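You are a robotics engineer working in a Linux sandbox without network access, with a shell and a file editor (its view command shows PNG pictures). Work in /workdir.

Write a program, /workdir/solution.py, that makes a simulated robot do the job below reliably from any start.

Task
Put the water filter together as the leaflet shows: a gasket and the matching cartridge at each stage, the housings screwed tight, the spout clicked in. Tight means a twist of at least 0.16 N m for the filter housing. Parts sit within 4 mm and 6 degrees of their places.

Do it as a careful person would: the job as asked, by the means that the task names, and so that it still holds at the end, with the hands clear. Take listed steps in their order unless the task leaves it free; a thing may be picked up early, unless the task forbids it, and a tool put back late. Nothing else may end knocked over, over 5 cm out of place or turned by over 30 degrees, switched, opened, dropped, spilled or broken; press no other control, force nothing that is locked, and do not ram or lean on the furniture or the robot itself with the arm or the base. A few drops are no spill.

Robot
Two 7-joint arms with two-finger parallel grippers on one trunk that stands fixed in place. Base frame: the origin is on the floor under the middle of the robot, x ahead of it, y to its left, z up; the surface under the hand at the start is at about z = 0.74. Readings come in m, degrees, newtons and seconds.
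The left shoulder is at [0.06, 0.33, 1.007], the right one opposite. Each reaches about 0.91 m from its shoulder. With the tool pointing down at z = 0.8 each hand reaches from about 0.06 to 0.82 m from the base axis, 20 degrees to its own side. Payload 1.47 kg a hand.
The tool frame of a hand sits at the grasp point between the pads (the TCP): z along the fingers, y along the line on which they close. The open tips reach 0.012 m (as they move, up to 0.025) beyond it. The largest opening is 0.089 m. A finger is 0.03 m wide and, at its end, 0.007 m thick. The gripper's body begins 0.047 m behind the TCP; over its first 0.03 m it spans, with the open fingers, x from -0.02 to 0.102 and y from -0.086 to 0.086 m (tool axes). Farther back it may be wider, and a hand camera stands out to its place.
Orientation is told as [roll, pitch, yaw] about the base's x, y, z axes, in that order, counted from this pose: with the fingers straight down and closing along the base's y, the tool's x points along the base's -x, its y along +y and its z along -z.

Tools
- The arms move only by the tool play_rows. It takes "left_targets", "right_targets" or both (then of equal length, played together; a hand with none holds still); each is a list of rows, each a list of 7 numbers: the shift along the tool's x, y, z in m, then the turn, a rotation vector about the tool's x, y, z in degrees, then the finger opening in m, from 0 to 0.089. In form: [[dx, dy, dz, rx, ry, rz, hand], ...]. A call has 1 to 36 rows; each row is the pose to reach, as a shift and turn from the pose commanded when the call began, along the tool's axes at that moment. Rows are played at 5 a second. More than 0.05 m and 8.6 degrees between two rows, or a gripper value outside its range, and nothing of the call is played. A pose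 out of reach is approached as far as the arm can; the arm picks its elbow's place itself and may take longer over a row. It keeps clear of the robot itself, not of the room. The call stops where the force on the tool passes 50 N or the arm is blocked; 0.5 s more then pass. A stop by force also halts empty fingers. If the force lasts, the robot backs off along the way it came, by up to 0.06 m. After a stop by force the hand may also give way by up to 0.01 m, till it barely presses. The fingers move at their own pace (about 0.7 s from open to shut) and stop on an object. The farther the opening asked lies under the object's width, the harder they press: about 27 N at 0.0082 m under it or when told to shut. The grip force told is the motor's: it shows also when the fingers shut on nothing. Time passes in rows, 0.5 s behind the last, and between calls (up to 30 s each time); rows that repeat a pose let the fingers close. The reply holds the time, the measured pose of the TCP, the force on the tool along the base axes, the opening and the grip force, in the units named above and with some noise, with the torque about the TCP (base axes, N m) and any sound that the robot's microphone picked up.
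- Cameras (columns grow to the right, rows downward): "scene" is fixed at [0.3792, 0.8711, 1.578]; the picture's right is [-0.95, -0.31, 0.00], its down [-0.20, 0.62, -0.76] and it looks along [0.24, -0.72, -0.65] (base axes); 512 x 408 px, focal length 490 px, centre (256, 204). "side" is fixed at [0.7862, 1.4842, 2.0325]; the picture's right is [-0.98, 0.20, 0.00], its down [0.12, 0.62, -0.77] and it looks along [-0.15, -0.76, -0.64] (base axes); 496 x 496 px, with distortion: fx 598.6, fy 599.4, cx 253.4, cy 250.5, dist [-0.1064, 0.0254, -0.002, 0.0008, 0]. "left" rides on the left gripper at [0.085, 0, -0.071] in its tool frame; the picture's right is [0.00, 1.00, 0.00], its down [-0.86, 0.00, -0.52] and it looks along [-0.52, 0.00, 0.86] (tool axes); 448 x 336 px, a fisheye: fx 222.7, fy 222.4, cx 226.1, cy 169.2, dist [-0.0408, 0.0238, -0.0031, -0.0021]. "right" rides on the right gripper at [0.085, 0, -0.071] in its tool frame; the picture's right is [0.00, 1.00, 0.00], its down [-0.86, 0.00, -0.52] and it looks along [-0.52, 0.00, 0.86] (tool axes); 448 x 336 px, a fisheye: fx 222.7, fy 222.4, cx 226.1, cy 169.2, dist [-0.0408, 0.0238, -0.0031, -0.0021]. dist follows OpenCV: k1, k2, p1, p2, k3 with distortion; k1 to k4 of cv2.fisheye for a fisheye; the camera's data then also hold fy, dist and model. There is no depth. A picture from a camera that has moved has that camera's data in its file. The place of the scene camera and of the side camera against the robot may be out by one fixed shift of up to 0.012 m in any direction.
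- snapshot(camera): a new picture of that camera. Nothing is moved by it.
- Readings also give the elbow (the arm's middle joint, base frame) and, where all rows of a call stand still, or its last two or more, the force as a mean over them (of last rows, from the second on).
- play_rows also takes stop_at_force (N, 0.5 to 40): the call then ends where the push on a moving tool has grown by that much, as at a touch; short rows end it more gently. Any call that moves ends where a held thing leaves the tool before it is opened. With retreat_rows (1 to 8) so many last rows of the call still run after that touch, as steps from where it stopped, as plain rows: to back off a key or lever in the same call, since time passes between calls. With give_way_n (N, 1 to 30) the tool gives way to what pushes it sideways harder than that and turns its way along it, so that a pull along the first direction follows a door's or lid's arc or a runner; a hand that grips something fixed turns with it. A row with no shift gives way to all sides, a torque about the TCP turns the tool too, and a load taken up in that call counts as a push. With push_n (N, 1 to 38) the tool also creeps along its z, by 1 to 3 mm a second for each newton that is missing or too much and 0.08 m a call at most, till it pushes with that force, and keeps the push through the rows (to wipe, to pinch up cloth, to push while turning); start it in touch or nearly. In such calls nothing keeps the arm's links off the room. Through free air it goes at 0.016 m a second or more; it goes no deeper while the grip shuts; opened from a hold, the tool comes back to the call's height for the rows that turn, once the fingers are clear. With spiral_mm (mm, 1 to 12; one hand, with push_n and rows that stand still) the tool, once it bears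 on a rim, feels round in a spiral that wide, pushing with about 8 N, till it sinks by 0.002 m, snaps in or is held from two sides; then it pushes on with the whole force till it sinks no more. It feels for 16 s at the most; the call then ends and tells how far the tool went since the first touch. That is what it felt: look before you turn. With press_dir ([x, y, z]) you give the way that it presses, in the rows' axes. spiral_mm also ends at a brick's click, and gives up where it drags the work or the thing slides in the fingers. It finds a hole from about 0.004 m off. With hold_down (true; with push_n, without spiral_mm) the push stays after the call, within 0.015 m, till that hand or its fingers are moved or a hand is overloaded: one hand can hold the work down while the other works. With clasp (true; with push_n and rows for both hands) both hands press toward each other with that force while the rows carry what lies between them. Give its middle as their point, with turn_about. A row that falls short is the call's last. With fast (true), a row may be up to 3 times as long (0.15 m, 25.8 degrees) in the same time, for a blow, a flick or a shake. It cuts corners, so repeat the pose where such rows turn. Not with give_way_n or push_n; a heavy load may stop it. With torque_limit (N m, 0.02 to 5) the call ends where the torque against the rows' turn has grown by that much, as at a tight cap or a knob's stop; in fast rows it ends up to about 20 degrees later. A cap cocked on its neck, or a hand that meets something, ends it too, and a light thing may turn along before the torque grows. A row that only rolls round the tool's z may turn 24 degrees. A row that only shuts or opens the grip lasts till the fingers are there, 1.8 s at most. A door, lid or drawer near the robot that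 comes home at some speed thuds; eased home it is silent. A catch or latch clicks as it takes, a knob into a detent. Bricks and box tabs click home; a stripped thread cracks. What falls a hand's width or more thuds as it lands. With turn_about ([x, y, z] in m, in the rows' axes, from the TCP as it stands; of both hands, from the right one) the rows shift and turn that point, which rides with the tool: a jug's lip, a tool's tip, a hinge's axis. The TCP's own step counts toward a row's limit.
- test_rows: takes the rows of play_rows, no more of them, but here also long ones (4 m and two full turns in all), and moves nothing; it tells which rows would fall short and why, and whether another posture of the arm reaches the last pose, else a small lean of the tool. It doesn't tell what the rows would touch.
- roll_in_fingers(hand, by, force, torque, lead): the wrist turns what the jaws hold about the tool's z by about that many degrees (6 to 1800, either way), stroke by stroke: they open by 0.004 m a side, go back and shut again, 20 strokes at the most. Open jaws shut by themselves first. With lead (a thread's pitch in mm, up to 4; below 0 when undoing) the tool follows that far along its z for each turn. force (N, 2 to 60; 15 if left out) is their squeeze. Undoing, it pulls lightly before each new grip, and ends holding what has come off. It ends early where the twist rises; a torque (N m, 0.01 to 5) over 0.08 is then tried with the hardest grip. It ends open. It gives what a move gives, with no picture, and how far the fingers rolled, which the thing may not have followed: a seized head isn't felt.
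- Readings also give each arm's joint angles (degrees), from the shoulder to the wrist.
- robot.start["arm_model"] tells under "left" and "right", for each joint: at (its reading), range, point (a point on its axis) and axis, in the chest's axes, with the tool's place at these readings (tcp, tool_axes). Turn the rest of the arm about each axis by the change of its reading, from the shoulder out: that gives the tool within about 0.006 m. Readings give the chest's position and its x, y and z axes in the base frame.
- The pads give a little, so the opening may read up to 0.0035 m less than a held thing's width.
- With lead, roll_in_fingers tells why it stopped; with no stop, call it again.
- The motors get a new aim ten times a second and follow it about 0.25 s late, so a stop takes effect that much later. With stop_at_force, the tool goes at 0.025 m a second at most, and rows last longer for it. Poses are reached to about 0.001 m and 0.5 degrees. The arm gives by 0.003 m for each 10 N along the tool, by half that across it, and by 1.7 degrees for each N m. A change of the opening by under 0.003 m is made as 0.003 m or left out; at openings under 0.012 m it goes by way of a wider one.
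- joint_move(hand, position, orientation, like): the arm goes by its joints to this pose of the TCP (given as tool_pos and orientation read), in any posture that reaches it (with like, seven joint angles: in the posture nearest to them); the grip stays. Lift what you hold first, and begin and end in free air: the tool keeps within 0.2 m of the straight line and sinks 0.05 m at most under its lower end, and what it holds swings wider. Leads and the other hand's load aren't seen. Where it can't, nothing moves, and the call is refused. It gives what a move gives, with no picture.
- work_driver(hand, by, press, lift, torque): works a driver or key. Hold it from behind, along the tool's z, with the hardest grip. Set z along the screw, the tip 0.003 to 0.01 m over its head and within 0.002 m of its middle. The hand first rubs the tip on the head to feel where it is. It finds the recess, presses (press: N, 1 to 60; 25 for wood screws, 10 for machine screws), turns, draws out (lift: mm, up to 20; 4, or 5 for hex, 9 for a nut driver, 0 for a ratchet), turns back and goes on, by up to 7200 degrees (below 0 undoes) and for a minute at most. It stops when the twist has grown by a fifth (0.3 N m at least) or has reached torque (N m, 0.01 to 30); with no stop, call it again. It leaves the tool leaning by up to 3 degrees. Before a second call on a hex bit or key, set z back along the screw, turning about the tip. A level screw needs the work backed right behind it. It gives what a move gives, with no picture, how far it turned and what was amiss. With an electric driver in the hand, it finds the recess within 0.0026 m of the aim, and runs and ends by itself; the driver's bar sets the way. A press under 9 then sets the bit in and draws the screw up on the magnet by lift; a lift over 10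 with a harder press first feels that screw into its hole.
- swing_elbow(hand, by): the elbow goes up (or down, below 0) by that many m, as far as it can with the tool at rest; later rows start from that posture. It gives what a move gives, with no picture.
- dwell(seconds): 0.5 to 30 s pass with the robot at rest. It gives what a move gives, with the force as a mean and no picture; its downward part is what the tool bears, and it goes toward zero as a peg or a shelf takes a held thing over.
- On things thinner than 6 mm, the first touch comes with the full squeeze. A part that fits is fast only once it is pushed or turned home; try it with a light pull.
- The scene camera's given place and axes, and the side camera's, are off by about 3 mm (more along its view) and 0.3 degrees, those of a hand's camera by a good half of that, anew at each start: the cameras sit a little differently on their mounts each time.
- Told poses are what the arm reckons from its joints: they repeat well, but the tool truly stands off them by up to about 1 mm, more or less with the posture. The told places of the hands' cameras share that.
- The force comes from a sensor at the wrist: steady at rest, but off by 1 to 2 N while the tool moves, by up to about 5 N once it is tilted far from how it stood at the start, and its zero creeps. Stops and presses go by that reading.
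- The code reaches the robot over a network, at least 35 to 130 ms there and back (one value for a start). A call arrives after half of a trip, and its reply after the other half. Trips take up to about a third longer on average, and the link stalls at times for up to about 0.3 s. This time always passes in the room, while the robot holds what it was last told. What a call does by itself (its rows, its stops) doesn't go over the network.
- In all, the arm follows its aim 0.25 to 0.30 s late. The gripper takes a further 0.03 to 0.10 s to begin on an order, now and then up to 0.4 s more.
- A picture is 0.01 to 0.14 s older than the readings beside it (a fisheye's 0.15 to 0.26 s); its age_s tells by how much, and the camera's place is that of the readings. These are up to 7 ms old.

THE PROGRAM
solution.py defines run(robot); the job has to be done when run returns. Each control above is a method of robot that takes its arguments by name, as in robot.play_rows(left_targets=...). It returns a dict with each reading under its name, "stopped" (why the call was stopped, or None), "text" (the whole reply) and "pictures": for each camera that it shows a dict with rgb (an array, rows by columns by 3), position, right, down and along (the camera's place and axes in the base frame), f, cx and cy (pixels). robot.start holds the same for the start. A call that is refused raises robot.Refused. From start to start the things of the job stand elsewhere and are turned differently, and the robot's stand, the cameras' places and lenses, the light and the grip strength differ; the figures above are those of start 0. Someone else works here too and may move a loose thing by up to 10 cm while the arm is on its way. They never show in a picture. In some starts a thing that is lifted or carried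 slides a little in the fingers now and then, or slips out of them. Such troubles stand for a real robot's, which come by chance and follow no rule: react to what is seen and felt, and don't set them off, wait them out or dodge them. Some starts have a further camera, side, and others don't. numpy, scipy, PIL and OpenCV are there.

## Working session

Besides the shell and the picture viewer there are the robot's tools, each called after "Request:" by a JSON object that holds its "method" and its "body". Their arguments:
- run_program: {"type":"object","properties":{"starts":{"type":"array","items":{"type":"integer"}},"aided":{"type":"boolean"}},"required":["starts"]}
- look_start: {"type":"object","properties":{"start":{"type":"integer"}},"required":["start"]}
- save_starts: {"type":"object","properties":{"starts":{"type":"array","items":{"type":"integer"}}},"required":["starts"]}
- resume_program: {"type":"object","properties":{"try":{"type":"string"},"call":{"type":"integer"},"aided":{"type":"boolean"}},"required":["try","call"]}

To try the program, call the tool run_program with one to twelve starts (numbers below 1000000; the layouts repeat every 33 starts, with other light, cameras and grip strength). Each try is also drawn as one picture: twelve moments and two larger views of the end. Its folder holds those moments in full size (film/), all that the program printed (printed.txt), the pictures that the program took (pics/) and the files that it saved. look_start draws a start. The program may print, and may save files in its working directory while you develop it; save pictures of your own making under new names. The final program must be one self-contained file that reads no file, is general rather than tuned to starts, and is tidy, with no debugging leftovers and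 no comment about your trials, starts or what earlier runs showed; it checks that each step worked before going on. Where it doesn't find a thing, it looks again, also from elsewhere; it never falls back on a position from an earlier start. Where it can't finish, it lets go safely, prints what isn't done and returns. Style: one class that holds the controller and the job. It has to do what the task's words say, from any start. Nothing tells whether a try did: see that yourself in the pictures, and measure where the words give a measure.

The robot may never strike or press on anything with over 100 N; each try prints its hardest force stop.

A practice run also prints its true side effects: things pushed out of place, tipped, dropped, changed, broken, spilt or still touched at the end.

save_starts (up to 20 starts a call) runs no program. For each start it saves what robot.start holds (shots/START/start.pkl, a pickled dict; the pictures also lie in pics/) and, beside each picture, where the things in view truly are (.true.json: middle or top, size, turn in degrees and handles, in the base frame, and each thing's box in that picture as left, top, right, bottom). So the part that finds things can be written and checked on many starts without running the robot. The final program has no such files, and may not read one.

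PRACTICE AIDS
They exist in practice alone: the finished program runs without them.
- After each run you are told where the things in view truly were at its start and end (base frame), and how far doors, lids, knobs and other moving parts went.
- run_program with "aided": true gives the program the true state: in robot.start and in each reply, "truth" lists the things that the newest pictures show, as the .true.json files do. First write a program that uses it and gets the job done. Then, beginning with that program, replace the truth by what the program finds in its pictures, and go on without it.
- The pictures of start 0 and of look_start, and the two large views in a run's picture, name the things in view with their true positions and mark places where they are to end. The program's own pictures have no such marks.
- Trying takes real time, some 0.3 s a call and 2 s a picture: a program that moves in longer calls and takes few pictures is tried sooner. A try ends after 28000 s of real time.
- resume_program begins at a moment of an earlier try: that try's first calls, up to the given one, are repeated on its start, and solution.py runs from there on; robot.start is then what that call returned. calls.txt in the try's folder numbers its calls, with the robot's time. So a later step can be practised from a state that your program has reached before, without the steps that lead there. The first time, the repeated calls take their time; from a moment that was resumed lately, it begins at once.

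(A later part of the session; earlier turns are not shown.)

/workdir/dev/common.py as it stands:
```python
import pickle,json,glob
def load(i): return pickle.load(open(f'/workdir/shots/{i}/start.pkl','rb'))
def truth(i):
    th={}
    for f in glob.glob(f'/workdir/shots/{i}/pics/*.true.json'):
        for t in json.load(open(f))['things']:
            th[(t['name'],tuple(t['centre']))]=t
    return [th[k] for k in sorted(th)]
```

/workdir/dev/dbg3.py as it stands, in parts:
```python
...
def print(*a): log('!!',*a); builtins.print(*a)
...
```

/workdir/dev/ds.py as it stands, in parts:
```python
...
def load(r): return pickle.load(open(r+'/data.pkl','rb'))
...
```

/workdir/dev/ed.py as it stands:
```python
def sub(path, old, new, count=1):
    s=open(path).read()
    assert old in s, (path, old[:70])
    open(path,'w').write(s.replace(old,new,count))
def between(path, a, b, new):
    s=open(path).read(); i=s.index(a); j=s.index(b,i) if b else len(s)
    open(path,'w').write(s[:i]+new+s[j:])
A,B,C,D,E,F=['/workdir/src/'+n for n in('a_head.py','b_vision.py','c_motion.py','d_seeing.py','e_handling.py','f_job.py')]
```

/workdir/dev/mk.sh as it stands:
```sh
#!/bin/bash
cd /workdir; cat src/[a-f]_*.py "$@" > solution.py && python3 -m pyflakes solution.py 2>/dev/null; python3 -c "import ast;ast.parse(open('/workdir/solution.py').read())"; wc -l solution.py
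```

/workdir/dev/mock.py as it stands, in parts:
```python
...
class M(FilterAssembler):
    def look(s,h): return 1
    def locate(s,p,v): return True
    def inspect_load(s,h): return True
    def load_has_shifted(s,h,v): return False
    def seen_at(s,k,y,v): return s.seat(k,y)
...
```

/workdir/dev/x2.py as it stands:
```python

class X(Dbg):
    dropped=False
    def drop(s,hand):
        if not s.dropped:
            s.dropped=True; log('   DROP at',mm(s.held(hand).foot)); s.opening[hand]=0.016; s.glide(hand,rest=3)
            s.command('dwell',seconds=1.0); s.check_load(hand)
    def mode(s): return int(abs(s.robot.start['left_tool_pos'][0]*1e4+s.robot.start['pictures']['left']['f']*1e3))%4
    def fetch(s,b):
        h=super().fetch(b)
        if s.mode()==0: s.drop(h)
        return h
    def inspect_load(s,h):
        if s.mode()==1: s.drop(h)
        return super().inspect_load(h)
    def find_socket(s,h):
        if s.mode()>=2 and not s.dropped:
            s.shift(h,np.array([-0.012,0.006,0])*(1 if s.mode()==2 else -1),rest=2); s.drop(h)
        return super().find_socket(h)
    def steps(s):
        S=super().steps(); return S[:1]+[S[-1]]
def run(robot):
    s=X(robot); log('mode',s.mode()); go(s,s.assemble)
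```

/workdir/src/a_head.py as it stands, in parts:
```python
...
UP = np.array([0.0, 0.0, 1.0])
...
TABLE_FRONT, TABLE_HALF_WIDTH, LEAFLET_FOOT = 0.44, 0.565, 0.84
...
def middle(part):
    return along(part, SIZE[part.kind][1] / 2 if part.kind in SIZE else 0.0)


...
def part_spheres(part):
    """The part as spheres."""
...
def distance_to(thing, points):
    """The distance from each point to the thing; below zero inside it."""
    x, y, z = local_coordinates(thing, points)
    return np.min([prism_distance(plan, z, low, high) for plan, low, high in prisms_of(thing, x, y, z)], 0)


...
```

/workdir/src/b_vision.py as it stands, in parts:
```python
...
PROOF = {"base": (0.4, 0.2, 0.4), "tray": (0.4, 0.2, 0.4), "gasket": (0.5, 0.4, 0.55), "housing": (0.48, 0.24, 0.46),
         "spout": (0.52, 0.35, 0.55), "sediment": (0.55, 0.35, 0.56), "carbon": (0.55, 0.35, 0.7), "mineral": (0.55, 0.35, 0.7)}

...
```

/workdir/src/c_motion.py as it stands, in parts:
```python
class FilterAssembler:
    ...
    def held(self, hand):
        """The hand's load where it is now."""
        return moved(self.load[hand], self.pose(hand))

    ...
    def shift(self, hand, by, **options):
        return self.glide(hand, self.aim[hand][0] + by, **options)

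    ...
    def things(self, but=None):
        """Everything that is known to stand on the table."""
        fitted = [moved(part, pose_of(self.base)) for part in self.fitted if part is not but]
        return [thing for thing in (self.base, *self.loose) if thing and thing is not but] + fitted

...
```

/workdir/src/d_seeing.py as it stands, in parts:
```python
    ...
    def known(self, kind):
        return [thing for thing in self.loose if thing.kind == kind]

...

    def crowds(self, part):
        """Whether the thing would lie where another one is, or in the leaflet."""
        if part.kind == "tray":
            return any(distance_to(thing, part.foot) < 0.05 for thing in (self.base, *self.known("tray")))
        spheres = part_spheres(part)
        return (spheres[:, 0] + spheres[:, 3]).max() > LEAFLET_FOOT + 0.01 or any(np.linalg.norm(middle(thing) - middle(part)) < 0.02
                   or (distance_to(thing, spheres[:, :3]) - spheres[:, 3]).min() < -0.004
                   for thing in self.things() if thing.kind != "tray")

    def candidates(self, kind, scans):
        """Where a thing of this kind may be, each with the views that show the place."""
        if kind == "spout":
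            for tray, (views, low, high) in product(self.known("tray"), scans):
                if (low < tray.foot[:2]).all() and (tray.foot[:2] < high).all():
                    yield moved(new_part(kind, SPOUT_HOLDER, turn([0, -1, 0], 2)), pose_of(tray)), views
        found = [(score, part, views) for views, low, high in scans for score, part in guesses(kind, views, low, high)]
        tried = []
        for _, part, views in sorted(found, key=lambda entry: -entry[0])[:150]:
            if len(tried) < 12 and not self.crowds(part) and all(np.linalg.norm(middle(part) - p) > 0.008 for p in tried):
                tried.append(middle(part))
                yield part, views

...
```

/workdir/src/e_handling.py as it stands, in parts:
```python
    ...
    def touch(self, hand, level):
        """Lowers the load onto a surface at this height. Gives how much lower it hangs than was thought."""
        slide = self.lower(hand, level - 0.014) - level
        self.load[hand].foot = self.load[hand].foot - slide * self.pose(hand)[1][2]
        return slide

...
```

```bash
cd /workdir/dev; python3 - <<'EOF'
from ed import *
sub(B,'"spout": (0.52, 0.35, 0.55)','"spout": (0.35, 0.34, 0.55)')
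EOF
time python3 sv.py 2>&1 | tail -30
```

```text
tray True 90 edge [0.61 0.65 0.73] con [0.39 0.5  0.68] score [0.87 0.93 1.1 ] wrong 0 err [1.74 2.92 0.  ]
housing True 157 edge [0.52 0.61 0.76] con [0.3  0.34 0.51] score [0.68 0.8  1.02] wrong 0 err [3.82 2.54 3.4 ]
housing False 360 edge [0.31 0.42 0.5 ] con [0.11 0.16 0.19] score [0.36 0.49 0.56] wrong 0 026_start101 [3.7 475.8 -30.4]
gasket True 135 edge [0.68 0.71 0.8 ] con [0.96 0.98 0.99] score [1.17 1.21 1.29] wrong 0 err [2.06 2.98 0.04]
gasket False 270 edge [0.17 0.22 0.25] con [0.12 0.17 0.19] score [0.23 0.3  0.33] wrong 0 025_start129 [-16.3 -40.4 -9.0]
sediment True 45 edge [0.64 0.79 0.89] con [0.57 0.6  0.77] score [0.95 1.11 1.28] wrong 0 err [2.67 2.3  0.54]
sediment False 183 edge [0.24 0.34 0.52] con [0.05 0.2  0.24] score [0.28 0.43 0.62] wrong 0 027_start12 [-129.4 -773.3 -35.3]
carbon True 45 edge [0.74 0.77 0.89] con [0.52 0.6  0.69] score [1.07 1.11 1.24] wrong 0 err [2.64 3.03 0.53]
carbon False 434 edge [0.23 0.42 0.57] con [0.08 0.15 0.23] score [0.27 0.45 0.61] wrong 0 025_start104 [-72.6 -40.3 -31.2]
mineral True 45 edge [0.71 0.75 0.87] con [0.77 0.78 0.85] score [1.11 1.17 1.28] wrong 0 err [2.41 3.37 0.53]
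mineral False 422 edge [0.27 0.39 0.45] con [0.07 0.15 0.21] score [0.3  0.43 0.51] wrong 0 025_start100 [6.5 62.9 -30.4]
spout True 45 edge [0.47 0.49 0.58] con [0.19 0.24 0.33] score [0.63 0.64 0.75] wrong 0 err [1.67 2.04 1.72]
spout False 550 edge [0.27 0.43 0.54] con [0.28 0.4  0.52] score [0.41 0.55 0.73] wrong 16 025_start127 [180.0 474.2 -84.1]
real	8m13.553s
user	15m46.115s
sys	0m1.053s
```

```bash
cd /workdir/dev; python3 - <<'EOF'
import pickle,numpy as np
R=pickle.load(open('sv.pkl','rb'))
np.set_printoptions(precision=2,suppress=True)
F=[];W=[]
for run,rec in R:
    S=[r for r in rec if r[0]=='spout']
    for r in S[:2]:
        if not r[1]: F.append((r[2][1]+r[2][2]/2,run,r[2],r[3],r[5]))
    for r in S[2:]:
        if not r[1] and r[3] and not r[5]: W.append((run,np.array(r[2]),(r[6]*1000).round(),(r[4]*1000).round()))
F.sort(key=lambda x:-x[0])
for f in F[:6]: print(f)
for w in W: print(w)
EOF
```

```text
(np.float64(0.29184764968375815), '025_start108', (np.float64(0.993006993006993), np.float64(0.2637542764486121), np.float64(0.0561867464702921)), np.False_, False)
(np.float64(0.28950952521703577), '025_start102', (np.float64(0.993006993006993), np.float64(0.26298603121460673), np.float64(0.05304698800485804)), np.False_, False)
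(np.float64(0.27023393352272645), '026_start27', (np.float64(0.993006993006993), np.float64(0.26160027281919784), np.float64(0.01726732140705719)), np.False_, False)
(np.float64(0.2615000175654822), '025_start104', (np.float64(0.993006993006993), np.float64(0.24933522019236193), np.float64(0.02432959474624053)), np.False_, False)
(np.float64(0.2579344083426195), '026_start101', (np.float64(0.993006993006993), np.float64(0.24512159840618622), np.float64(0.025625619872866507)), np.False_, False)
(np.float64(0.2568189775647052), '026_start23', (np.float64(0.993006993006993), np.float64(0.23429381117883158), np.float64(0.04505033277174724)), np.False_, False)
('022_start2', array([0.74, 0.4 , 0.35]), array([839., 245., 756.]), array([190., 453., -82.]))
('024_start140', array([0.99, 0.35, 0.36]), array([ 461., -203.,  762.]), array([-148.,   -9.,  -76.]))
('025_start116', array([0.99, 0.36, 0.35]), array([ 462., -447.,  764.]), array([-209.,  -50.,  -70.]))
('025_start116', array([0.99, 0.41, 0.35]), array([ 460., -418.,  763.]), array([-156.,  -22.,  -75.]))
('025_start116', array([0.99, 0.35, 0.37]), array([ 462., -381.,  761.]), array([-153.,   16.,  -77.]))
('025_start127', array([0.97, 0.51, 0.45]), array([840., 143., 752.]), array([180., 474., -84.]))
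('025_start127', array([0.98, 0.51, 0.43]), array([840., 169., 750.]), array([180., 501., -85.]))
('025_start127', array([0.93, 0.49, 0.36]), array([831., 171., 758.]), array([172., 507., -78.]))
('025_start127', array([0.94, 0.45, 0.4 ]), array([834., 143., 757.]), array([174., 478., -80.]))
('025_start130', array([0.99, 0.38, 0.34]), array([ 460., -549.,  761.]), array([-201., -153.,  -76.]))
('025_start130', array([0.99, 0.39, 0.35]), array([ 459., -528.,  760.]), array([-201., -132.,  -76.]))
('026_start127', array([0.96, 0.5 , 0.46]), array([841., 143., 751.]), array([181., 474., -85.]))
('026_start127', array([0.96, 0.45, 0.41]), array([836., 145., 757.]), array([176., 479., -79.]))
('026_start127', array([0.97, 0.49, 0.35]), array([830., 168., 760.]), array([170., 503., -76.]))
('026_start127', array([0.99, 0.54, 0.38]), array([840., 168., 749.]), array([180., 498., -88.]))
('026_start130', array([0.99, 0.36, 0.37]), array([ 459., -534.,  761.]), array([-201., -138.,  -75.]))
```

```bash
cd /workdir/dev; python3 - <<'EOF'
import common,numpy as np,collections
D=collections.defaultdict(list)
for i in range(33):
    for t in common.truth(i): D[t['name']].append(t['centre'])
for k,v in D.items():
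    v=np.array(v); print(k,len(v),v.min(0),v.max(0))
EOF
```

```text
carbon cartridge 33 [0.714 0.128 0.791] [0.768 0.397 0.791]
filter base 20 [ 0.645 -0.112  0.772] [0.645 0.088 0.772]
filter housing 99 [ 0.64  -0.541  0.773] [ 0.795 -0.14   0.804]
gooseneck spout 33 [ 0.621 -0.4    0.837] [ 0.655 -0.196  0.837]
mineral cartridge 33 [0.726 0.274 0.791] [0.791 0.551 0.791]
parts tray 17 [ 0.699 -0.367  0.746] [0.727 0.405 0.759]
rubber gasket 99 [0.637 0.128 0.755] [0.697 0.524 0.755]
sediment cartridge 33 [0.711 0.213 0.791] [0.775 0.464 0.791]
```

```bash
cd /workdir/dev; python3 - <<'EOF'
from ed import *
between(D,"    def crowds(self, part):","    def candidates(",'''    def crowds(self, part):
        """Whether the thing would lie where another one is, on the table's edge or in the leaflet."""
        if part.kind == "tray":
            return any(distance_to(thing, part.foot) < 0.05 for thing in (self.base, *self.known("tray")))
        spheres, centre = part_spheres(part), middle(part)
        if not TABLE_FRONT + 0.027 < centre[0] < LEAFLET_FOOT - 0.014 or spheres[:, 0].max() > LEAFLET_FOOT + 0.004:
            return True
        return any(np.linalg.norm(middle(thing) - centre) < 0.02
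                   or (distance_to(thing, spheres[:, :3]) - spheres[:, 3]).min() < -0.004
                   for thing in self.things() if thing.kind != "tray")

''')
sub('mock.py',"    def look(s,h): return 1\n","    def look(s,h): return 1\n    def touch(s,h,level):\n        s.shift(h,(level-s.held(h).foot[2])*UP); return 0.\n")
EOF
timeout 550 python3 mock.py "range(0,33,2)" > /tmp/m1.txt 2>&1 & timeout 550 python3 mock.py "range(1,33,2)" > /tmp/m2.txt 2>&1; wait; cat /tmp/m1.txt /tmp/m2.txt | grep -v "put together" | cut -c1-200
```

```text
0 [] t 665 cpu 4 gL:4 gL:0 gL:0 mL:10 cL:10 sL:10 hR:18 hL:0 hR:10 hL:0 hR:0 hR:0 sR:2
2 [-86] t 704 cpu 10 gL:0 gL:0 gL:0 mL:10 cL:0 sL:0 hR:0 RELAY(0) hL:0 hL:0 hR:18 hL:0 x hR:21 RELAY(75) hL:0 hL:0 sR:2
4 [112] t 700 cpu 8 gL:0 gL:0 gL:0 mL:0 cL:0 sL:0 hR:10 RELAY(10) hL:0 hL:0 hR:18 hL:0 hR:15 RELAY(75) hL:0 hL:0 sR:2
6 [] t 656 cpu 4 gL:4 gL:0 gL:0 mL:10 cL:10 sL:10 hR:18 hL:0 hR:10 hL:0 hR:0 hR:0 sR:2
8 [] t 672 cpu 7 gL:0 gL:0 gL:0 mL:10 cL:0 sL:0 hR:10 RELAY(10) hL:0 hL:0 hR:18 hL:0 hR:10 hL:0 sR:2
10 [] t 650 cpu 4 gL:4 gL:0 gL:0 mL:10 cL:0 sL:0 hR:18 hL:0 hR:10 hL:0 hR:0 hR:0 sR:2
12 [] t 647 cpu 5 gL:8 gL:0 gL:0 mL:18 cL:0 sL:0 hR:10 hL:0 hR:0 hR:0 hR:0 hR:0 sR:2
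14 [] t 660 cpu 4 gL:4 gL:0 gL:0 mL:10 cL:0 sL:0 hR:18 hL:0 hR:10 hL:0 hR:10 hR:0 sR:2
16 [] t 651 cpu 4 gL:0 gL:0 gL:0 mL:0 cL:0 sL:0 hR:25 hL:0 hR:18 hL:0 hR:10 hR:0 sR:2
18 [145] t 680 cpu 5 gL:8 gL:0 gL:0 mL:18 cL:0 sL:0 hR:10 hL:0 hR:0 hR:0 hR:15 RELAY(75) hR:0 hR:0 sR:2
20 [] t 662 cpu 4 gL:4 gL:0 gL:0 mL:10 cL:0 sL:0 hR:18 hL:0 hR:10 hL:0 hR:10 hR:0 sR:2
<string>:597: UserWarning: Gimbal lock detected. Setting third angle to zero since it is not possible to uniquely determine all angles.
22 [61] t 680 cpu 6 gL:4 gL:0 gL:0 mL:10 cL:0 sL:10 hR:18 hL:0 hR:10 hL:0 hR:15 RELAY(90) hR:0 hR:0 sR:2
24 [] t 653 cpu 3 gL:4 gL:0 gL:0 mL:10 cL:0 sL:10 hR:18 hL:0 hR:10 hL:0 hR:0 hR:0 sR:2
26 [57] t 693 cpu 5 gL:4 gL:0 gL:0 mL:10 cL:10 sL:10 hR:18 hL:0 hR:10 hL:0 hR:0 RELAY(89) hR:0 hR:0 sR:2
28 [-71, -166] t 711 cpu 7 gL:4 gL:0 gL:0 mL:10 cL:0 sL:0 hR:18 hL:0 hR:46 RELAY(45) hR:10 hL:0 hR:46 RELAY(45) hR:0 hR:0 sR:2
30 [9, 136] t 704 cpu 7 gL:4 gL:0 gL:0 mL:10 cL:0 sL:0 hR:18 hL:0 hL:46 RELAY(45) hL:10 hL:0 hR:15 RELAY(90) hR:0 hR:0 sR:2
32 [49] t 668 cpu 7 gL:8 gL:0 gL:0 mL:18 cL:0 sL:0 hR:10 hL:0 hR:10 hR:0 hR:15 RELAY(90) hR:0 hR:0 sR:2
1 [63] t 684 cpu 5 gL:8 gL:0 gL:0 mL:10 cL:0 sL:0 hR:18 hL:0 hR:10 hL:0 hR:21 RELAY(75) hR:0 hR:0 sR:2
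<string>:597: UserWarning: Gimbal lock detected. Setting third angle to zero since it is not possible to uniquely determine all angles.
3 [91] t 710 cpu 6 gL:0 gL:0 gL:0 mL:0 cL:0 sL:0 hR:10 RELAY(10) hL:0 hL:0 hR:18 hL:0 hR:15 RELAY(90) hL:0 hL:0 sR:2
5 [110] t 680 cpu 4 gL:4 gL:0 gL:0 mL:10 cL:0 sL:0 hR:18 hL:0 hR:10 hL:0 hR:21 RELAY(75) hR:0 hR:0 sR:2
7 [] t 654 cpu 4 gL:4 gL:0 gL:0 mL:10 cL:0 sL:0 hR:18 hL:0 hR:10 hL:0 hR:10 hR:0 sR:2
9 [-5] t 680 cpu 4 gL:0 gL:0 gL:0 mL:10 cL:0 sL:10 hR:25 hL:0 hR:18 hL:0 hR:0 RELAY(89) hR:10 hR:0 sR:2
11 [] t 651 cpu 4 gL:0 gL:0 gL:0 mL:10 cL:0 sL:0 hR:25 hL:0 hR:18 hL:0 hR:10 hR:0 sR:2
13 [-14, -98] t 714 cpu 7 gL:4 gL:0 gL:0 mL:10 cL:0 sL:0 hR:18 hL:0 hR:0 RELAY(89) hR:10 hL:0 hR:0 RELAY(89) hR:0 hR:0 sR:2
15 [] t 680 cpu 6 gL:0 gL:0 gL:0 mL:0 cL:0 sL:0 hR:10 RELAY(10) hL:0 hL:0 hR:18 hL:0 hR:10 hL:0 sR:2
17 [] t 643 cpu 4 gL:16 gL:4 gL:0 mL:18 cL:10 sL:0 hR:10 hL:0 hR:0 hR:0 hR:10 hR:0 sR:2
19 [] t 652 cpu 4 gL:0 gL:0 gL:0 mL:10 cL:0 sL:0 hR:25 hL:0 hR:18 hL:0 hR:10 hR:0 sR:2
21 [38] t 688 cpu 6 gL:4 gL:0 gL:0 mL:10 cL:0 sL:0 hR:18 hL:0 hR:10 hL:0 hR:0 RELAY(89) hR:0 hR:0 sR:2
23 [152] t 675 cpu 5 gL:4 gL:0 gL:0 mL:10 cL:10 sL:0 hR:18 hL:0 hR:10 hL:0 hR:21 RELAY(75) hR:0 hR:0 sR:2
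25 [-30] t 671 cpu 6 gL:4 gL:0 gL:0 mL:10 cL:0 sL:0 hR:18 hL:0 hR:10 hL:0 hR:21 RELAY(75) hR:0 hR:0 sR:2
27 [75] t 673 cpu 5 gL:4 gL:0 gL:0 mL:10 cL:0 sL:0 hR:18 hL:0 hR:10 hL:0 hR:33 RELAY(60) hR:0 hR:0 sR:2
29 [-38] t 678 cpu 5 gL:4 gL:0 gL:0 mL:10 cL:10 sL:0 hR:18 hL:0 hR:10 hL:0 hR:0 RELAY(89) hR:0 hR:0 sR:2
31 [118] t 688 cpu 6 gL:16 gL:4 gL:0 mL:18 cL:10 sL:0 hR:10 hL:0 hR:0 hR:0 hR:15 RELAY(75) hR:0 hR:0 sR:2
```

```bash
cd /workdir; dev/mk.sh dev/dbg3.py dev/x2.py; python3 dev/lint.py
```

```text
1582 solution.py
unused re
no such set() unused set()
long lines 20
```

Request:
{"method": "run_program", "body": {"starts": [0,6,8,10,12,17], "aided": true}}

```text
start 0: the program ran to its end; ended at 211 s after 145 calls; force stops 0; side effects: none; picture: runs/028_start0/film.png
truly, at the start (base frame, m): rubber gasket middle [0.667, 0.41, 0.755], turned -85.0 degrees; sediment cartridge middle [0.775, 0.302, 0.791], turned 160.0 degrees; rubber gasket middle [0.675, 0.322, 0.755], turned -85.0 degrees; carbon cartridge middle [0.767, 0.243, 0.791], turned -85.0 degrees; rubber gasket middle [0.684, 0.235, 0.755], turned -85.0 degrees; mineral cartridge middle [0.756, 0.437, 0.791], turned -18.0 degrees; filter housing middle [0.745, -0.277, 0.804], turned -84.0 degrees; filter housing middle [0.754, -0.364, 0.804], turned -84.0 degrees; filter housing middle [0.689, -0.474, 0.804], turned -34.0 degrees; gooseneck spout middle [0.64, -0.332, 0.837], turned -84.0 degrees; filter base middle [0.645, -0.012, 0.772], turned -90.0 degrees; parts tray middle [0.724, -0.367, 0.759], turned -84.0 degrees
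truly, at the end (base frame, m): rubber gasket middle [0.667, 0.41, 0.755], turned -85.0 degrees; sediment cartridge middle [0.775, 0.302, 0.791], turned 160.0 degrees; rubber gasket middle [0.675, 0.322, 0.755], turned -85.0 degrees; carbon cartridge middle [0.767, 0.243, 0.791], turned -85.0 degrees; rubber gasket middle [0.684, 0.235, 0.755], turned -85.0 degrees; mineral cartridge middle [0.756, 0.437, 0.791], turned -18.0 degrees; filter housing middle [0.745, -0.277, 0.804], turned -84.0 degrees; filter housing middle [0.754, -0.364, 0.804], turned -84.0 degrees; filter housing middle [0.689, -0.474, 0.804], turned -34.0 degrees; gooseneck spout middle [0.617, -0.146, 0.867], turned -89.0 degrees
Trouble: the spout slipped out of the fingers.
Trouble: the spout is not seen to sit in its place.
The water filter is put together.

start 6: the program ran to its end; ended at 371 s after 243 calls; force stops 0; side effects: none; picture: runs/028_start6/film.png
truly, at the start (base frame, m): rubber gasket middle [0.688, 0.406, 0.755], turned -92.0 degrees; sediment cartridge middle [0.769, 0.316, 0.791], turned -92.0 degrees; rubber gasket middle [0.685, 0.318, 0.755], turned -92.0 degrees; carbon cartridge middle [0.766, 0.228, 0.791], turned -92.0 degrees; rubber gasket middle [0.682, 0.23, 0.755], turned -92.0 degrees; mineral cartridge middle [0.772, 0.404, 0.791], turned -92.0 degrees; filter housing middle [0.76, -0.264, 0.804], turned -96.0 degrees; filter housing middle [0.769, -0.361, 0.804], turned -74.0 degrees; filter housing middle [0.743, -0.44, 0.804], turned -96.0 degrees; gooseneck spout middle [0.646, -0.298, 0.837], turned -95.0 degrees; filter base middle [0.645, -0.012, 0.772], turned -90.0 degrees
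truly, at the end (base frame, m): rubber gasket middle [0.688, 0.406, 0.755], turned -92.0 degrees; sediment cartridge middle [0.769, 0.316, 0.791], turned -92.0 degrees; rubber gasket middle [0.685, 0.318, 0.755], turned -92.0 degrees; carbon cartridge middle [0.766, 0.228, 0.791], turned -92.0 degrees; rubber gasket middle [0.682, 0.23, 0.755], turned -92.0 degrees; mineral cartridge middle [0.772, 0.404, 0.791], turned -92.0 degrees; filter housing middle [0.76, -0.264, 0.804], turned -96.0 degrees; filter housing middle [0.769, -0.361, 0.804], turned -74.0 degrees; filter housing middle [0.743, -0.44, 0.804], turned -96.0 degrees; gooseneck spout middle [0.617, -0.146, 0.867], turned -89.0 degrees
Trouble: the spout slipped out of the fingers.
The water filter is put together.

start 8: the program ran to its end; ended at 317 s after 224 calls; force stops 0; side effects: none; picture: runs/028_start8/film.png
truly, at the start (base frame, m): rubber gasket middle [0.692, 0.515, 0.755], turned -99.0 degrees; sediment cartridge middle [0.755, 0.39, 0.791], turned -148.0 degrees; rubber gasket middle [0.678, 0.429, 0.755], turned -99.0 degrees; carbon cartridge middle [0.746, 0.328, 0.791], turned -99.0 degrees; rubber gasket middle [0.663, 0.342, 0.755], turned -99.0 degrees; mineral cartridge middle [0.775, 0.502, 0.791], turned -99.0 degrees; filter housing middle [0.75, -0.16, 0.804], turned -94.0 degrees; filter housing middle [0.744, -0.248, 0.804], turned -94.0 degrees; filter housing middle [0.737, -0.336, 0.804], turned -94.0 degrees; gooseneck spout middle [0.637, -0.196, 0.837], turned -94.0 degrees
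truly, at the end (base frame, m): rubber gasket middle [0.692, 0.515, 0.755], turned -99.0 degrees; sediment cartridge middle [0.755, 0.39, 0.791], turned -148.0 degrees; rubber gasket middle [0.678, 0.429, 0.755], turned -99.0 degrees; carbon cartridge middle [0.746, 0.328, 0.791], turned -99.0 degrees; rubber gasket middle [0.663, 0.342, 0.755], turned -99.0 degrees; mineral cartridge middle [0.775, 0.502, 0.791], turned -99.0 degrees; filter housing middle [0.75, -0.16, 0.804], turned -94.0 degrees; filter housing middle [0.744, -0.248, 0.804], turned -94.0 degrees; filter housing middle [0.737, -0.336, 0.804], turned -94.0 degrees; gooseneck spout middle [0.617, -0.046, 0.867], turned -91.0 degrees
Trouble: the spout slipped out of the fingers.
The water filter is put together.

start 10: the program ran to its end; ended at 373 s after 248 calls; force stops 0; side effects: none; picture: runs/028_start10/film.png
truly, at the start (base frame, m): rubber gasket middle [0.668, 0.416, 0.755], turned -94.0 degrees; sediment cartridge middle [0.732, 0.338, 0.791], turned 84.0 degrees; rubber gasket middle [0.663, 0.328, 0.755], turned -94.0 degrees; carbon cartridge middle [0.741, 0.235, 0.791], turned -94.0 degrees; rubber gasket middle [0.657, 0.24, 0.755], turned -94.0 degrees; mineral cartridge middle [0.752, 0.411, 0.791], turned -94.0 degrees; filter housing middle [0.759, -0.251, 0.804], turned -97.0 degrees; filter housing middle [0.757, -0.349, 0.804], turned 82.0 degrees; filter housing middle [0.739, -0.426, 0.804], turned -97.0 degrees; gooseneck spout middle [0.645, -0.282, 0.837], turned -97.0 degrees
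truly, at the end (base frame, m): rubber gasket middle [0.668, 0.416, 0.755], turned -94.0 degrees; sediment cartridge middle [0.732, 0.338, 0.791], turned 84.0 degrees; rubber gasket middle [0.663, 0.328, 0.755], turned -94.0 degrees; carbon cartridge middle [0.741, 0.235, 0.791], turned -94.0 degrees; rubber gasket middle [0.657, 0.24, 0.755], turned -94.0 degrees; mineral cartridge middle [0.752, 0.411, 0.791], turned -94.0 degrees; filter housing middle [0.759, -0.252, 0.804], turned -97.0 degrees; filter housing middle [0.757, -0.349, 0.804], turned 82.0 degrees; filter housing middle [0.739, -0.427, 0.804], turned -97.0 degrees; gooseneck spout middle [0.617, -0.146, 0.867], turned -89.0 degrees
Trouble: the spout slipped out of the fingers.
The water filter is put together.

start 12: the program ran to its end; ended at 650 s after 462 calls; force stops 0; side effects: none; picture: runs/028_start12/film.png
truly, at the start (base frame, m): rubber gasket middle [0.67, 0.37, 0.755], turned -92.0 degrees; sediment cartridge middle [0.732, 0.303, 0.791], turned 145.0 degrees; rubber gasket middle [0.667, 0.282, 0.755], turned -92.0 degrees; carbon cartridge middle [0.751, 0.214, 0.791], turned 136.0 degrees; rubber gasket middle [0.663, 0.195, 0.755], turned -92.0 degrees; mineral cartridge middle [0.764, 0.383, 0.791], turned -87.0 degrees; filter housing middle [0.745, -0.293, 0.804], turned -179.0 degrees; filter housing middle [0.735, -0.391, 0.804], turned -90.0 degrees; filter housing middle [0.735, -0.479, 0.804], turned -90.0 degrees; gooseneck spout middle [0.625, -0.347, 0.837], turned -90.0 degrees; filter base middle [0.645, -0.062, 0.772], turned -90.0 degrees
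truly, at the end (base frame, m): rubber gasket middle [0.67, 0.37, 0.755], turned -92.0 degrees; sediment cartridge middle [0.732, 0.303, 0.791], turned 145.0 degrees; rubber gasket middle [0.667, 0.282, 0.755], turned -92.0 degrees; carbon cartridge middle [0.751, 0.214, 0.791], turned 136.0 degrees; rubber gasket middle [0.663, 0.195, 0.755], turned -92.0 degrees; mineral cartridge middle [0.764, 0.383, 0.791], turned -87.0 degrees; filter housing middle [0.745, -0.293, 0.804], turned -179.0 degrees; filter housing middle [0.735, -0.391, 0.804], turned -90.0 degrees; filter housing middle [0.735, -0.479, 0.804], turned -90.0 degrees; gooseneck spout middle [0.617, -0.196, 0.867], turned -90.0 degrees
Trouble: the spout slipped out of the fingers.
Trouble: the spout doesn't go into its socket.
Trouble: the spout doesn't go into its socket.
Trouble: the spout doesn't go into its socket.
The water filter is put together.

start 17: the program ran to its end; ended at 341 s after 233 calls; force stops 0; side effects: none; picture: runs/028_start17/film.png
truly, at the start (base frame, m): rubber gasket middle [0.663, 0.304, 0.755], turned -90.0 degrees; sediment cartridge middle [0.728, 0.213, 0.791], turned 10.0 degrees; rubber gasket middle [0.663, 0.216, 0.755], turned -90.0 degrees; carbon cartridge middle [0.747, 0.128, 0.791], turned -90.0 degrees; rubber gasket middle [0.663, 0.128, 0.755], turned -90.0 degrees; mineral cartridge middle [0.732, 0.274, 0.791], turned -4.0 degrees; filter housing middle [0.756, -0.365, 0.804], turned -95.0 degrees; filter housing middle [0.749, -0.453, 0.804], turned -95.0 degrees; filter housing middle [0.741, -0.541, 0.804], turned -95.0 degrees; gooseneck spout middle [0.643, -0.4, 0.837], turned -95.0 degrees; parts tray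 middle [0.705, 0.216, 0.746], turned -90.0 degrees; filter base middle [0.645, -0.112, 0.772], turned -90.0 degrees
truly, at the end (base frame, m): rubber gasket middle [0.663, 0.304, 0.755], turned -90.0 degrees; sediment cartridge middle [0.728, 0.213, 0.791], turned 10.0 degrees; rubber gasket middle [0.663, 0.216, 0.755], turned -90.0 degrees; carbon cartridge middle [0.747, 0.128, 0.791], turned -90.0 degrees; rubber gasket middle [0.663, 0.128, 0.755], turned -90.0 degrees; mineral cartridge middle [0.732, 0.274, 0.791], turned -4.0 degrees; filter housing middle [0.756, -0.365, 0.804], turned -95.0 degrees; filter housing middle [0.749, -0.453, 0.804], turned -95.0 degrees; filter housing middle [0.741, -0.541, 0.804], turned -95.0 degrees; gooseneck spout middle [0.617, -0.246, 0.867], turned -89.0 degrees
Trouble: the spout slipped out of the fingers.
The water filter is put together.
```

```bash
cd /workdir; for s in 0 12; do echo "=== $s"; sed -n '/fit_spout/,$p' runs/028_start$s/log.txt | grep -v " NO [34] " | cut -c1-210; done
```

```text
=== 0
84/57 fit_spout() cpu 7
     v19 spout OK 1 ev 0.99 0.68 0.46 sc 0.91 [670.5 -329.3 836.6] err [2.6 -0.1 -1.5] tilt 2.6/2 yaw 5.8/6.0
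     v20 spout OK 1 ev 0.99 0.61 0.42 sc 0.82 [671.7 -329.3 836.6] err [3.9 -0.6 -1.7] tilt 2.8/2 yaw 6.8/6.0
   102/72 grip right spout lean 2 twist 186 gap 0.0088 26.9 miss [-0.3 0.2 0.0] Fz 0.0
     v21 base OK 1 ev 0.91 0.98 0.98 sc 1.47 [645.1 -11.9 740.0] err [0.1 0.1 0.0] tilt 0.0/0 yaw 0.1/0.0
   DROP at [643.4 -146.0 815.1]
!! Trouble: the spout slipped out of the fingers.
     v23 spout OK 2 ev 0.95 0.43 0.30 sc 0.58 [643.9 -145.3 868.4] err [1.9 1.7 0.3] tilt 1.2/2 yaw 0.0/3.0
!! Trouble: the spout is not seen to sit in its place.
     v24 spout OK 1 ev 0.95 0.75 0.59 sc 1.05 [643.4 -144.7 868.4] err [1.4 0.4 0.4] tilt 0.3/2 yaw 3.7/3.0
     v25 spout OK 1 ev 0.95 0.70 0.53 sc 0.96 [643.8 -145.2 868.4] err [1.9 -0.1 0.3] tilt 0.3/2 yaw 3.8/3.0
   144/100 grip right spout lean 0 twist 165 gap 0.0088 26.5 miss [0.4 0.2 0.1] Fz 0.1
     v26 base OK 1 ev 0.91 0.98 0.98 sc 1.47 [644.8 -12.2 740.0] err [-0.2 -0.2 0.0] tilt 0.0/0 yaw 0.2/0.0
       fit_load v28 1 1 score 0.84 err [0.4 -0.1 -0.3] tilt 1.5/2 yaw 0.3/1.0
       fit_load v28 5 5 score 0.85 err [0.4 -0.1 -0.4] tilt 1.5/2 yaw 0.3/1.0
     in hand change True [-0.4 0.4 -0.1] [-0.1  1.4 -0. ]
   176/121 lower to [775.0] got [636.0 -144.9 789.7] F [0.0, -0.1, 0.4] gap 0.0088 27.5 lean 1 twist 162
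   183/126 lower to [769.0] got [646.5 -144.7 787.2] F [-0.1, 0.1, -0.4] gap 0.0088 27.1 lean 1 twist 162
   191/132 lower to [769.0] got [646.5 -144.9 786.3] F [-0.2, 0.0, -0.4] gap 0.0088 26.8 lean 1 twist 162
   200/138 lower to [769.0] got [644.7 -145.3 774.1] F [0.0, 0.0, 0.5] gap 0.0088 27.2 lean 1 twist 162
   202/139 play_rows ['heard: snap']
     v29 spout OK 1 ev 0.94 0.64 0.52 sc 0.90 [644.4 -145.5 867.0] err [-0.6 0.3 0.1] tilt 0.3/0 yaw 0.3/1.0
208/143 clear_hands() cpu 9
!! The water filter is put together.
211/145 real 206
=== 12
77/57 fit_spout() cpu 6
     v19 spout OK 1 ev 0.99 0.72 0.58 sc 1.01 [653.6 -347.5 836.6] err [0.6 -0.3 -1.2] tilt 1.7/2 yaw -0.4/0.0
     v20 spout OK 1 ev 0.99 0.71 0.44 sc 0.94 [652.8 -348.1 836.6] err [-0.2 -1.2 -1.0] tilt 1.5/2 yaw 0.0/0.0
   94/72 grip right spout lean 1 twist 181 gap 0.009 27.7 miss [-0.6 -0.2 0.1] Fz 0.3
   DROP at [654.9 -349.1 803.2]
!! Trouble: the spout slipped out of the fingers.
     v22 spout NO 2 ev 0.97 0.37 0.03 sc 0.39 [646.1 -196.5 872.4] err [26.1 62.4 119.9] tilt 1.3/96 yaw 0.3/84.0
   115/83 scan (-0.35,) {}
     v25 tray OK 3 ev 0.81 0.88 0.58 sc 1.17 [704.2 -390.9 740.0] err [-0.8 0.1 0.0] tilt 0.0/0 yaw -0.1/0.0
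     v25 housing OK 3 ev 0.99 0.76 0.59 sc 1.05 [734.1 -391.3 804.5] err [-0.9 -0.3 0.5] tilt 0.0/0
     v25 housing OK 3 ev 0.99 0.81 0.69 sc 1.15 [744.3 -293.2 804.5] err [-0.7 -0.2 0.5] tilt 0.0/0
     v25 housing OK 3 ev 0.85 0.80 0.50 sc 1.05 [733.3 -479.2 804.5] err [-1.7 -0.2 0.5] tilt 0.0/0
     v25 spout OK 3 ev 0.99 0.61 0.65 sc 0.94 [588.0 -286.5 752.7] err [-0.3 0.2 -0.5] tilt 95.4/96 yaw -97.5/84.0
     v26 spout OK 1 ev 0.91 0.68 0.85 sc 1.10 [588.3 -287.7 752.7] err [0.0 -1.0 -0.5] tilt 95.4/96 yaw -97.6/84.0
   144/98 STRAIGHTEN right J[10, -8, -9, 151, -79, 6, 85] J[-16, -33, 0, 134, 0, 77, 18]
     v27 spout OK 1 ev 0.81 0.37 0.84 sc 0.79 [589.1 -287.7 752.7] err [0.6 -0.9 -0.5] tilt 95.4/96 yaw -97.2/84.0
   157/108 grip right spout lean 35 twist 166 gap 0.009 27.9 miss [0.1 0.4 0.5] Fz -0.1
   159/109 SET DOWN
   165/112 travel ok right [627.7 -205.1 928.0] [ 0.8  0.4 -0.5] tw 14 lag 0.6 cannot 1 J[-61, 46, 80, 139, 22, -30, 113]
     v28 base OK 1 ev 0.97 0.75 0.89 sc 1.19 [644.6 -62.4 740.0] err [-0.4 -0.4 0.0] tilt 0.0/0 yaw -0.1/0.0
       fit_load v30 1 1 score 0.70 err [-1.1 0.2 0.4] tilt 0.7/1 yaw 120.0/119.0
       fit_load v30 5 5 score 0.71 err [-1.0 0.3 0.4] tilt 0.7/1 yaw 120.0/119.0
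     in hand change True [0.0 0.0 -0.3] [ 0.1 -0.5 -0.1]
   193/130 lower to [775.0] got [636.3 -195.4 790.5] F [-0.1, 0.3, 0.0] gap 0.009 27.5 lean 59 twist 14
   202/136 lower to [769.0] got [644.6 -195.0 774.4] F [0.0, 0.4, 0.0] gap 0.009 27.9 lean 59 twist 14
   211/140 STRAIGHTEN right J[-72, 46, 86, 149, 21, -30, 113] J[-28, -33, 9, 134, 5, 78, 144]
     v31 spout OK 1 ev 0.95 0.55 0.13 sc 0.62 [644.2 -194.5 868.0] err [-3.0 4.2 -0.1] tilt 0.1/3 yaw 119.7/120.0
     v32 spout OK 1 ev 0.95 0.62 0.28 sc 0.76 [643.7 -194.7 868.0] err [-3.0 4.2 -0.0] tilt 0.4/3 yaw 120.6/120.0
   223/151 grip right spout lean 0 twist 108 gap 0.009 28.0 miss [0.5 0.2 0.3] Fz 0.1
     v33 base OK 1 ev 0.91 0.98 0.97 sc 1.46 [644.1 -63.0 740.0] err [-0.9 -1.0 0.0] tilt 0.0/0 yaw -0.2/0.0
       fit_load v35 1 1 score 0.59 err [7.8 -0.0 0.1] tilt 2.1/2 yaw -0.4/0.0
       fit_load v35 7 17 score 0.61 err [9.1 -1.1 -15.6] tilt 1.8/2 yaw -0.7/0.0
       fit_load v35 5 5 score 0.59 err [7.9 -0.1 -0.8] tilt 2.2/2 yaw -0.4/0.0
     in hand change True [-5.0 0.7 1.2] [-0.  -2.1  0.1]
   259/169 lower to [775.0] got [634.8 -195.4 775.0] F [-0.6, 0.2, -0.5] gap 0.009 28.3 lean 2 twist 346
   264/173 lower to [769.0] got [644.0 -195.1 786.4] F [-0.6, -0.1, 0.5] gap 0.009 27.5 lean 2 twist 346
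   272/179 lower to [769.0] got [644.7 -195.7 786.4] F [-0.5, 0.2, 0.2] gap 0.009 28.2 lean 2 twist 346
   280/185 lower to [769.0] got [642.2 -195.6 786.6] F [-0.4, 0.0, 0.7] gap 0.009 28.3 lean 2 twist 346
   287/191 lower to [769.0] got [644.9 -196.0 786.8] F [-0.5, 0.1, 0.6] gap 0.009 27.8 lean 1 twist 346
   295/197 lower to [769.0] got [642.8 -196.8 786.6] F [-0.4, -0.1, 0.5] gap 0.009 28.2 lean 2 twist 346
   299/200 lower to [769.0] got [642.8 -194.5 786.5] F [-0.1, 0.4, 0.1] gap 0.009 27.5 lean 2 twist 346
   307/206 lower to [769.0] got [644.1 -196.5 786.5] F [-0.5, 0.0, 0.7] gap 0.009 27.7 lean 2 twist 346
   315/212 lower to [769.0] got [647.2 -197.1 786.7] F [-0.6, 0.1, 0.5] gap 0.009 27.9 lean 1 twist 346
   323/218 lower to [769.0] got [640.3 -195.9 785.2] F [-0.4, -0.2, 0.4] gap 0.009 27.7 lean 2 twist 346
   330/224 lower to [769.0] got [645.7 -193.4 786.6] F [-0.3, 0.2, 0.7] gap 0.009 27.5 lean 1 twist 346
   338/230 lower to [769.0] got [642.7 -197.1 785.1] F [-0.4, 0.1, 0.5] gap 0.009 27.8 lean 2 twist 347
   346/236 lower to [769.0] got [641.5 -195.0 784.9] F [-0.5, 0.0, 0.8] gap 0.009 28.1 lean 2 twist 346
   354/242 lower to [769.0] got [645.3 -197.2 786.5] F [-0.3, 0.1, 0.7] gap 0.009 28.3 lean 1 twist 347
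!! Trouble: the spout doesn't go into its socket.
     v36 base OK 1 ev 0.91 0.98 0.98 sc 1.47 [644.3 -63.1 740.0] err [-0.7 -1.1 0.0] tilt 0.0/0 yaw -0.1/0.0
       fit_load v38 1 1 score 0.48 err [9.9 -0.5 8.6] tilt 1.7/4 yaw -0.1/0.0
       fit_load v38 7 17 score 0.61 err [3.8 -1.1 -8.2] tilt 4.2/4 yaw -0.2/0.0
       fit_load v38 5 5 score 0.63 err [4.0 -1.0 3.1] tilt 3.9/4 yaw -0.1/0.0
     in hand change True [14.1 -1.2 8.6] [ 0.2  3.8 -0.2]
   386/262 lower to [775.0] got [634.4 -197.1 778.1] F [-0.2, 0.2, 0.5] gap 0.009 27.6 lean 1 twist 346
   393/268 lower to [769.0] got [644.4 -195.4 789.2] F [-1.1, 0.3, -0.1] gap 0.009 28.2 lean 1 twist 346
   399/273 lower to [769.0] got [644.2 -196.6 789.1] F [-0.4, 0.2, 0.9] gap 0.009 27.9 lean 1 twist 346
   407/279 lower to [769.0] got [643.0 -196.6 789.2] F [-0.4, 0.1, 0.6] gap 0.009 28.3 lean 2 twist 346
   414/285 lower to [769.0] got [644.3 -195.2 789.1] F [-0.3, -0.2, 0.4] gap 0.009 28.2 lean 1 twist 346
   422/291 lower to [769.0] got [644.5 -196.7 789.3] F [-0.1, -0.2, 0.4] gap 0.009 28.1 lean 2 twist 346
   429/297 lower to [769.0] got [642.0 -194.0 789.3] F [-0.2, 0.2, -0.1] gap 0.009 27.7 lean 1 twist 346
   437/303 lower to [769.0] got [645.0 -196.5 789.1] F [-0.4, 0.0, 0.6] gap 0.009 28.0 lean 1 twist 346
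   444/309 lower to [769.0] got [647.4 -196.4 789.3] F [-0.8, 0.5, 0.5] gap 0.009 28.2 lean 1 twist 346
   452/315 lower to [769.0] got [641.2 -197.0 787.5] F [-0.2, 0.1, 0.5] gap 0.009 28.0 lean 1 twist 346
   459/321 lower to [769.0] got [646.5 -194.7 789.1] F [-0.3, 0.1, 0.3] gap 0.009 28.4 lean 2 twist 346
   467/327 lower to [769.0] got [642.8 -197.4 787.7] F [-0.2, 0.2, 0.5] gap 0.009 27.5 lean 1 twist 346
   475/333 lower to [769.0] got [642.1 -193.8 787.6] F [0.0, 0.2, 0.6] gap 0.009 27.9 lean 1 twist 346
   482/339 lower to [769.0] got [645.0 -197.6 789.3] F [-0.2, 0.0, 0.8] gap 0.009 28.4 lean 1 twist 347
!! Trouble: the spout doesn't go into its socket.
     v39 base OK 1 ev 0.91 0.98 0.98 sc 1.47 [644.2 -62.2 740.0] err [-0.8 -0.2 0.0] tilt 0.0/0 yaw -0.2/0.0
       fit_load v41 1 1 score 0.50 err [8.9 -0.6 11.8] tilt 0.5/6 yaw -0.2/0.0
       fit_load v41 7 17 score 0.64 err [4.4 -0.5 2.7] tilt 5.4/6 yaw -0.1/0.0
       fit_load v41 5 5 score 0.66 err [6.5 -0.4 20.9] tilt 5.9/6 yaw -0.1/0.0
     in hand change True [13.3 0.8 -7.4] [-0.2  5.9  0.1]
   505/354 lower to [775.0] got [635.4 -195.6 795.9] F [-0.1, 0.2, 0.3] gap 0.009 28.1 lean 7 twist 345
   510/358 lower to [769.0] got [642.9 -194.7 789.4] F [-0.9, -0.2, 0.6] gap 0.009 27.5 lean 7 twist 346
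   516/363 lower to [769.0] got [646.1 -195.3 789.2] F [-0.2, 0.4, 0.5] gap 0.009 28.5 lean 8 twist 345
   524/369 lower to [769.0] got [641.9 -195.1 789.3] F [-0.3, 0.3, 0.1] gap 0.009 28.1 lean 7 twist 345
   531/375 lower to [769.0] got [643.6 -194.0 789.3] F [-0.1, 0.1, 0.5] gap 0.009 28.3 lean 7 twist 346
   539/381 lower to [769.0] got [643.1 -197.4 789.1] F [-0.1, 0.0, 0.2] gap 0.009 28.0 lean 7 twist 345
   546/387 lower to [769.0] got [644.6 -194.4 789.3] F [-0.2, 0.1, -0.2] gap 0.009 27.7 lean 8 twist 345
   554/393 lower to [769.0] got [643.7 -194.5 789.1] F [-0.1, 0.1, 0.4] gap 0.009 27.9 lean 7 twist 346
   561/399 lower to [769.0] got [645.6 -195.4 789.0] F [-0.3, -0.1, 0.6] gap 0.009 27.7 lean 7 twist 345
   569/405 lower to [769.0] got [642.5 -194.9 789.2] F [-0.2, 0.3, 0.4] gap 0.009 27.8 lean 8 twist 345
   576/411 lower to [769.0] got [645.1 -194.4 789.0] F [-0.3, -0.1, 0.8] gap 0.009 27.7 lean 7 twist 345
   584/417 lower to [769.0] got [640.7 -196.4 787.5] F [0.0, 0.2, 0.1] gap 0.009 28.4 lean 7 twist 346
   592/423 lower to [769.0] got [642.1 -193.5 787.4] F [-0.7, -0.1, 1.4] gap 0.009 28.0 lean 7 twist 345
   599/429 lower to [769.0] got [646.3 -196.1 789.2] F [-0.2, -0.1, 0.6] gap 0.009 27.9 lean 8 twist 346
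!! Trouble: the spout doesn't go into its socket.
     v42 base OK 1 ev 0.91 0.98 0.98 sc 1.47 [644.5 -62.5 740.0] err [-0.5 -0.5 0.0] tilt 0.0/0 yaw -0.1/0.0
       fit_load v44 1 1 score 0.51 err [8.5 -0.5 12.3] tilt 0.4/6 yaw -0.1/0.0
       fit_load v44 7 17 score 0.65 err [0.3 -0.0 2.2] tilt 5.9/6 yaw -0.2/0.0
       fit_load v44 5 5 score 0.62 err [1.3 -0.2 1.8] tilt 6.4/6 yaw -0.2/0.0
     in hand change True [21.3 0.1 10.3] [-0.1  6.4  0. ]
   632/449 lower to [775.0] got [633.7 -195.1 790.9] F [-0.2, 0.0, 0.9] gap 0.009 28.2 lean 14 twist 345
   640/455 lower to [769.0] got [644.5 -196.2 774.8] F [-0.2, 0.6, 0.2] gap 0.009 27.6 lean 14 twist 345
   642/456 play_rows ['heard: snap']
     v45 spout OK 1 ev 0.94 0.62 0.27 sc 0.75 [643.8 -196.2 867.0] err [-1.2 -0.2 0.1] tilt 0.3/0 yaw 0.1/0.0
647/460 clear_hands() cpu 42
!! The water filter is put together.
650/462 real 940
```

```bash
cd /workdir; cat dev/vw.py dev/al.py dev/mkds.py dev/pv.py
```

```text
import sys,glob,pickle; sys.path.insert(0,'/workdir/dev')
from pv import *
def LV(run):
    D=pickle.load(open(f'/workdir/runs/{run}/views.pkl','rb'))
    for d in D: d['pic']['rgb']=cv2.imdecode(d['pic']['rgb'],1)
    return D
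def mk(d):
    v=V(d); remount(v,d['mount']); v.things=[SimpleNamespace(**t) for t in d['things']]; v.load=d['load'] and moved(SimpleNamespace(**d['load']),v.pose); v.truth=d['truth']; v.gap=d['gap']; v.tag=d['tag']; return v
if __name__=='__main__':
    ims=[];tags=[]
    for a in sys.argv[2:]:
        run,idx=a.split(':'); D=LV(run)
        for i in eval('['+idx+']'):
            v=mk(D[i]); ims.append(draw(v,[v.load] if v.load and 'd' in sys.argv[1] else [],2)); tags.append(f'{run[4:]} v{i} {D[i]["tag"][:14]}')
    n=int(sys.argv[1][0]); mont(ims,n,'/workdir/view/v1.png',min(1,1900/n/896),tags)
from vw import *
import pv
ALL=pickle.load(open('/workdir/dev/all.pkl','rb'))
def MK(d):
    d=dict(d); d['pic']=dict(d['pic']); d['pic']['rgb']=cv2.imdecode(d['pic']['rgb'],1); v=mk(d); v.id=d['id']; return v
def near(truth,kind,c):
    T=[t for t in truth if kind in t['name']]
    return min(T,key=lambda t:np.linalg.norm(np.array(t['centre'])-c)) if T else None
def mm(v): return '['+' '.join('%.1f'%(1000*x) for x in np.atleast_1d(v))+']'
# collects views with truth from the logged runs into one light dataset
import glob,pickle,sys
out=[]
for f in sorted(glob.glob('/workdir/runs/0[2-9]*/views.pkl')):
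    run=f.split('/')[-2]
    if int(run[:3])<22: continue
    D=pickle.load(open(f,'rb'))
    for i,d in enumerate(D):
        if d.get('truth') and 'mount' in d: d['id']=run+':%d'%i; out.append(d)
pickle.dump(out,open('/workdir/dev/all.pkl','wb')); print(len(out))
import sys,time; sys.path.insert(0,'/workdir/dev')
from ds import *
exec(open('/workdir/src/a_head.py').read()+open('/workdir/src/b_vision.py').read())
np.set_printoptions(precision=3,suppress=True,linewidth=220)
def V(d): return new_view(d['hand'],d['pic'],d['pose'],d['gap'])
def cmap(v):
    m=v.maps; im=m['white'][...,None]*[255,255,255]+m['green'][...,None]*[0,160,0]+m['red'][...,None]*[255,0,0]+m['blue'][...,None]*[0,0,255]+m['black'][...,None]*[200,0,200]
    return im*(0.4+0.6*v.free[...,None])+(1-v.free[...,None])*40
def masked(v): return v.rgb*(0.6+0.4*v.free[...,None])+(1-v.free[...,None])*[0,0,70]
def draw(v,parts,sc=2,shape=None,im=None):
    im=cv2.resize(np.clip(v.rgb if im is None else im,0,255).astype(np.uint8),None,fx=sc,fy=sc,interpolation=cv2.INTER_CUBIC)
    for p in parts:
        P,o,sh=outline(SHAPES[p.kind],p.foot,p.axes,v.eye)
        for u in project(v,P[sh]): cv2.circle(im,tuple(int(round(x*16)) for x in (u+0.5)*sc-0.5),16,(0,255,255),-1,cv2.LINE_AA,4)
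    return im
def tbase(D):
    b=[t for t in alltruth(D) if 'base' in t['name']][0]; return new_part('base',at_height(b['centre'],TABLE))
def tparts(D):
    out=[]
    for t in alltruth(D):
        n=t['name']; c=np.array(t['centre'],float)
        k=next((k for k in list(SIZE)+['tray','base'] if k in n),None)
        if k is None: continue
        if k=='spout': p=new_part(k,at_height(c,t['foot_top_z'][0])+0.031*heading(t['yaw']+90),turn(UP,t['yaw']+90)@turn([0,-1,0],2))
        elif k in('tray','base'): p=new_part(k,at_height(c,TABLE),turn(UP,t['yaw']+90))
        else: p=new_part(k,c-UP*SIZE[k][1]/2)
        p.tilt=t['tilt']; out.append(p)
    return out
def calviews(D):
    vs=[V(d) for d in D]
    for v,d in zip(vs,D): v.tag=d['tag']
    for h in HANDS:
        b=tbase(D); c=[v for v in vs if v.hand==h and v.tag in('cal','find')]
        m=refine(b,c,(.01,.01,.0007,.2,.2,3),reaches=(8,5,3,2,2),camera_spread=1)
        for v in vs:
            if v.hand==h and v.tag not in('cal','find'): remount(v,m)
    return vs
def ptilt(p): return angle_between(p.axes[:,2],UP)
def oldview(f):
    d=pickle.load(open('/workdir/runs/'+f+'.pkl','rb')); st=d['state']; e=np.array(d['pic']['position'])
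    h=min(HANDS,key=lambda h:np.linalg.norm(e-st[h+'_tool_pos']))
    pose=(np.array(st[h+'_tool_pos']),Rotation.from_euler('xyz',st[h+'_orientation'],degrees=True).as_matrix()@FINGERS_DOWN)
    v=new_view(h,d['pic'],pose,st[h+'_finger_gap']); v.gap=st[h+'_finger_gap']; v.truth=d['truth']; return v
```

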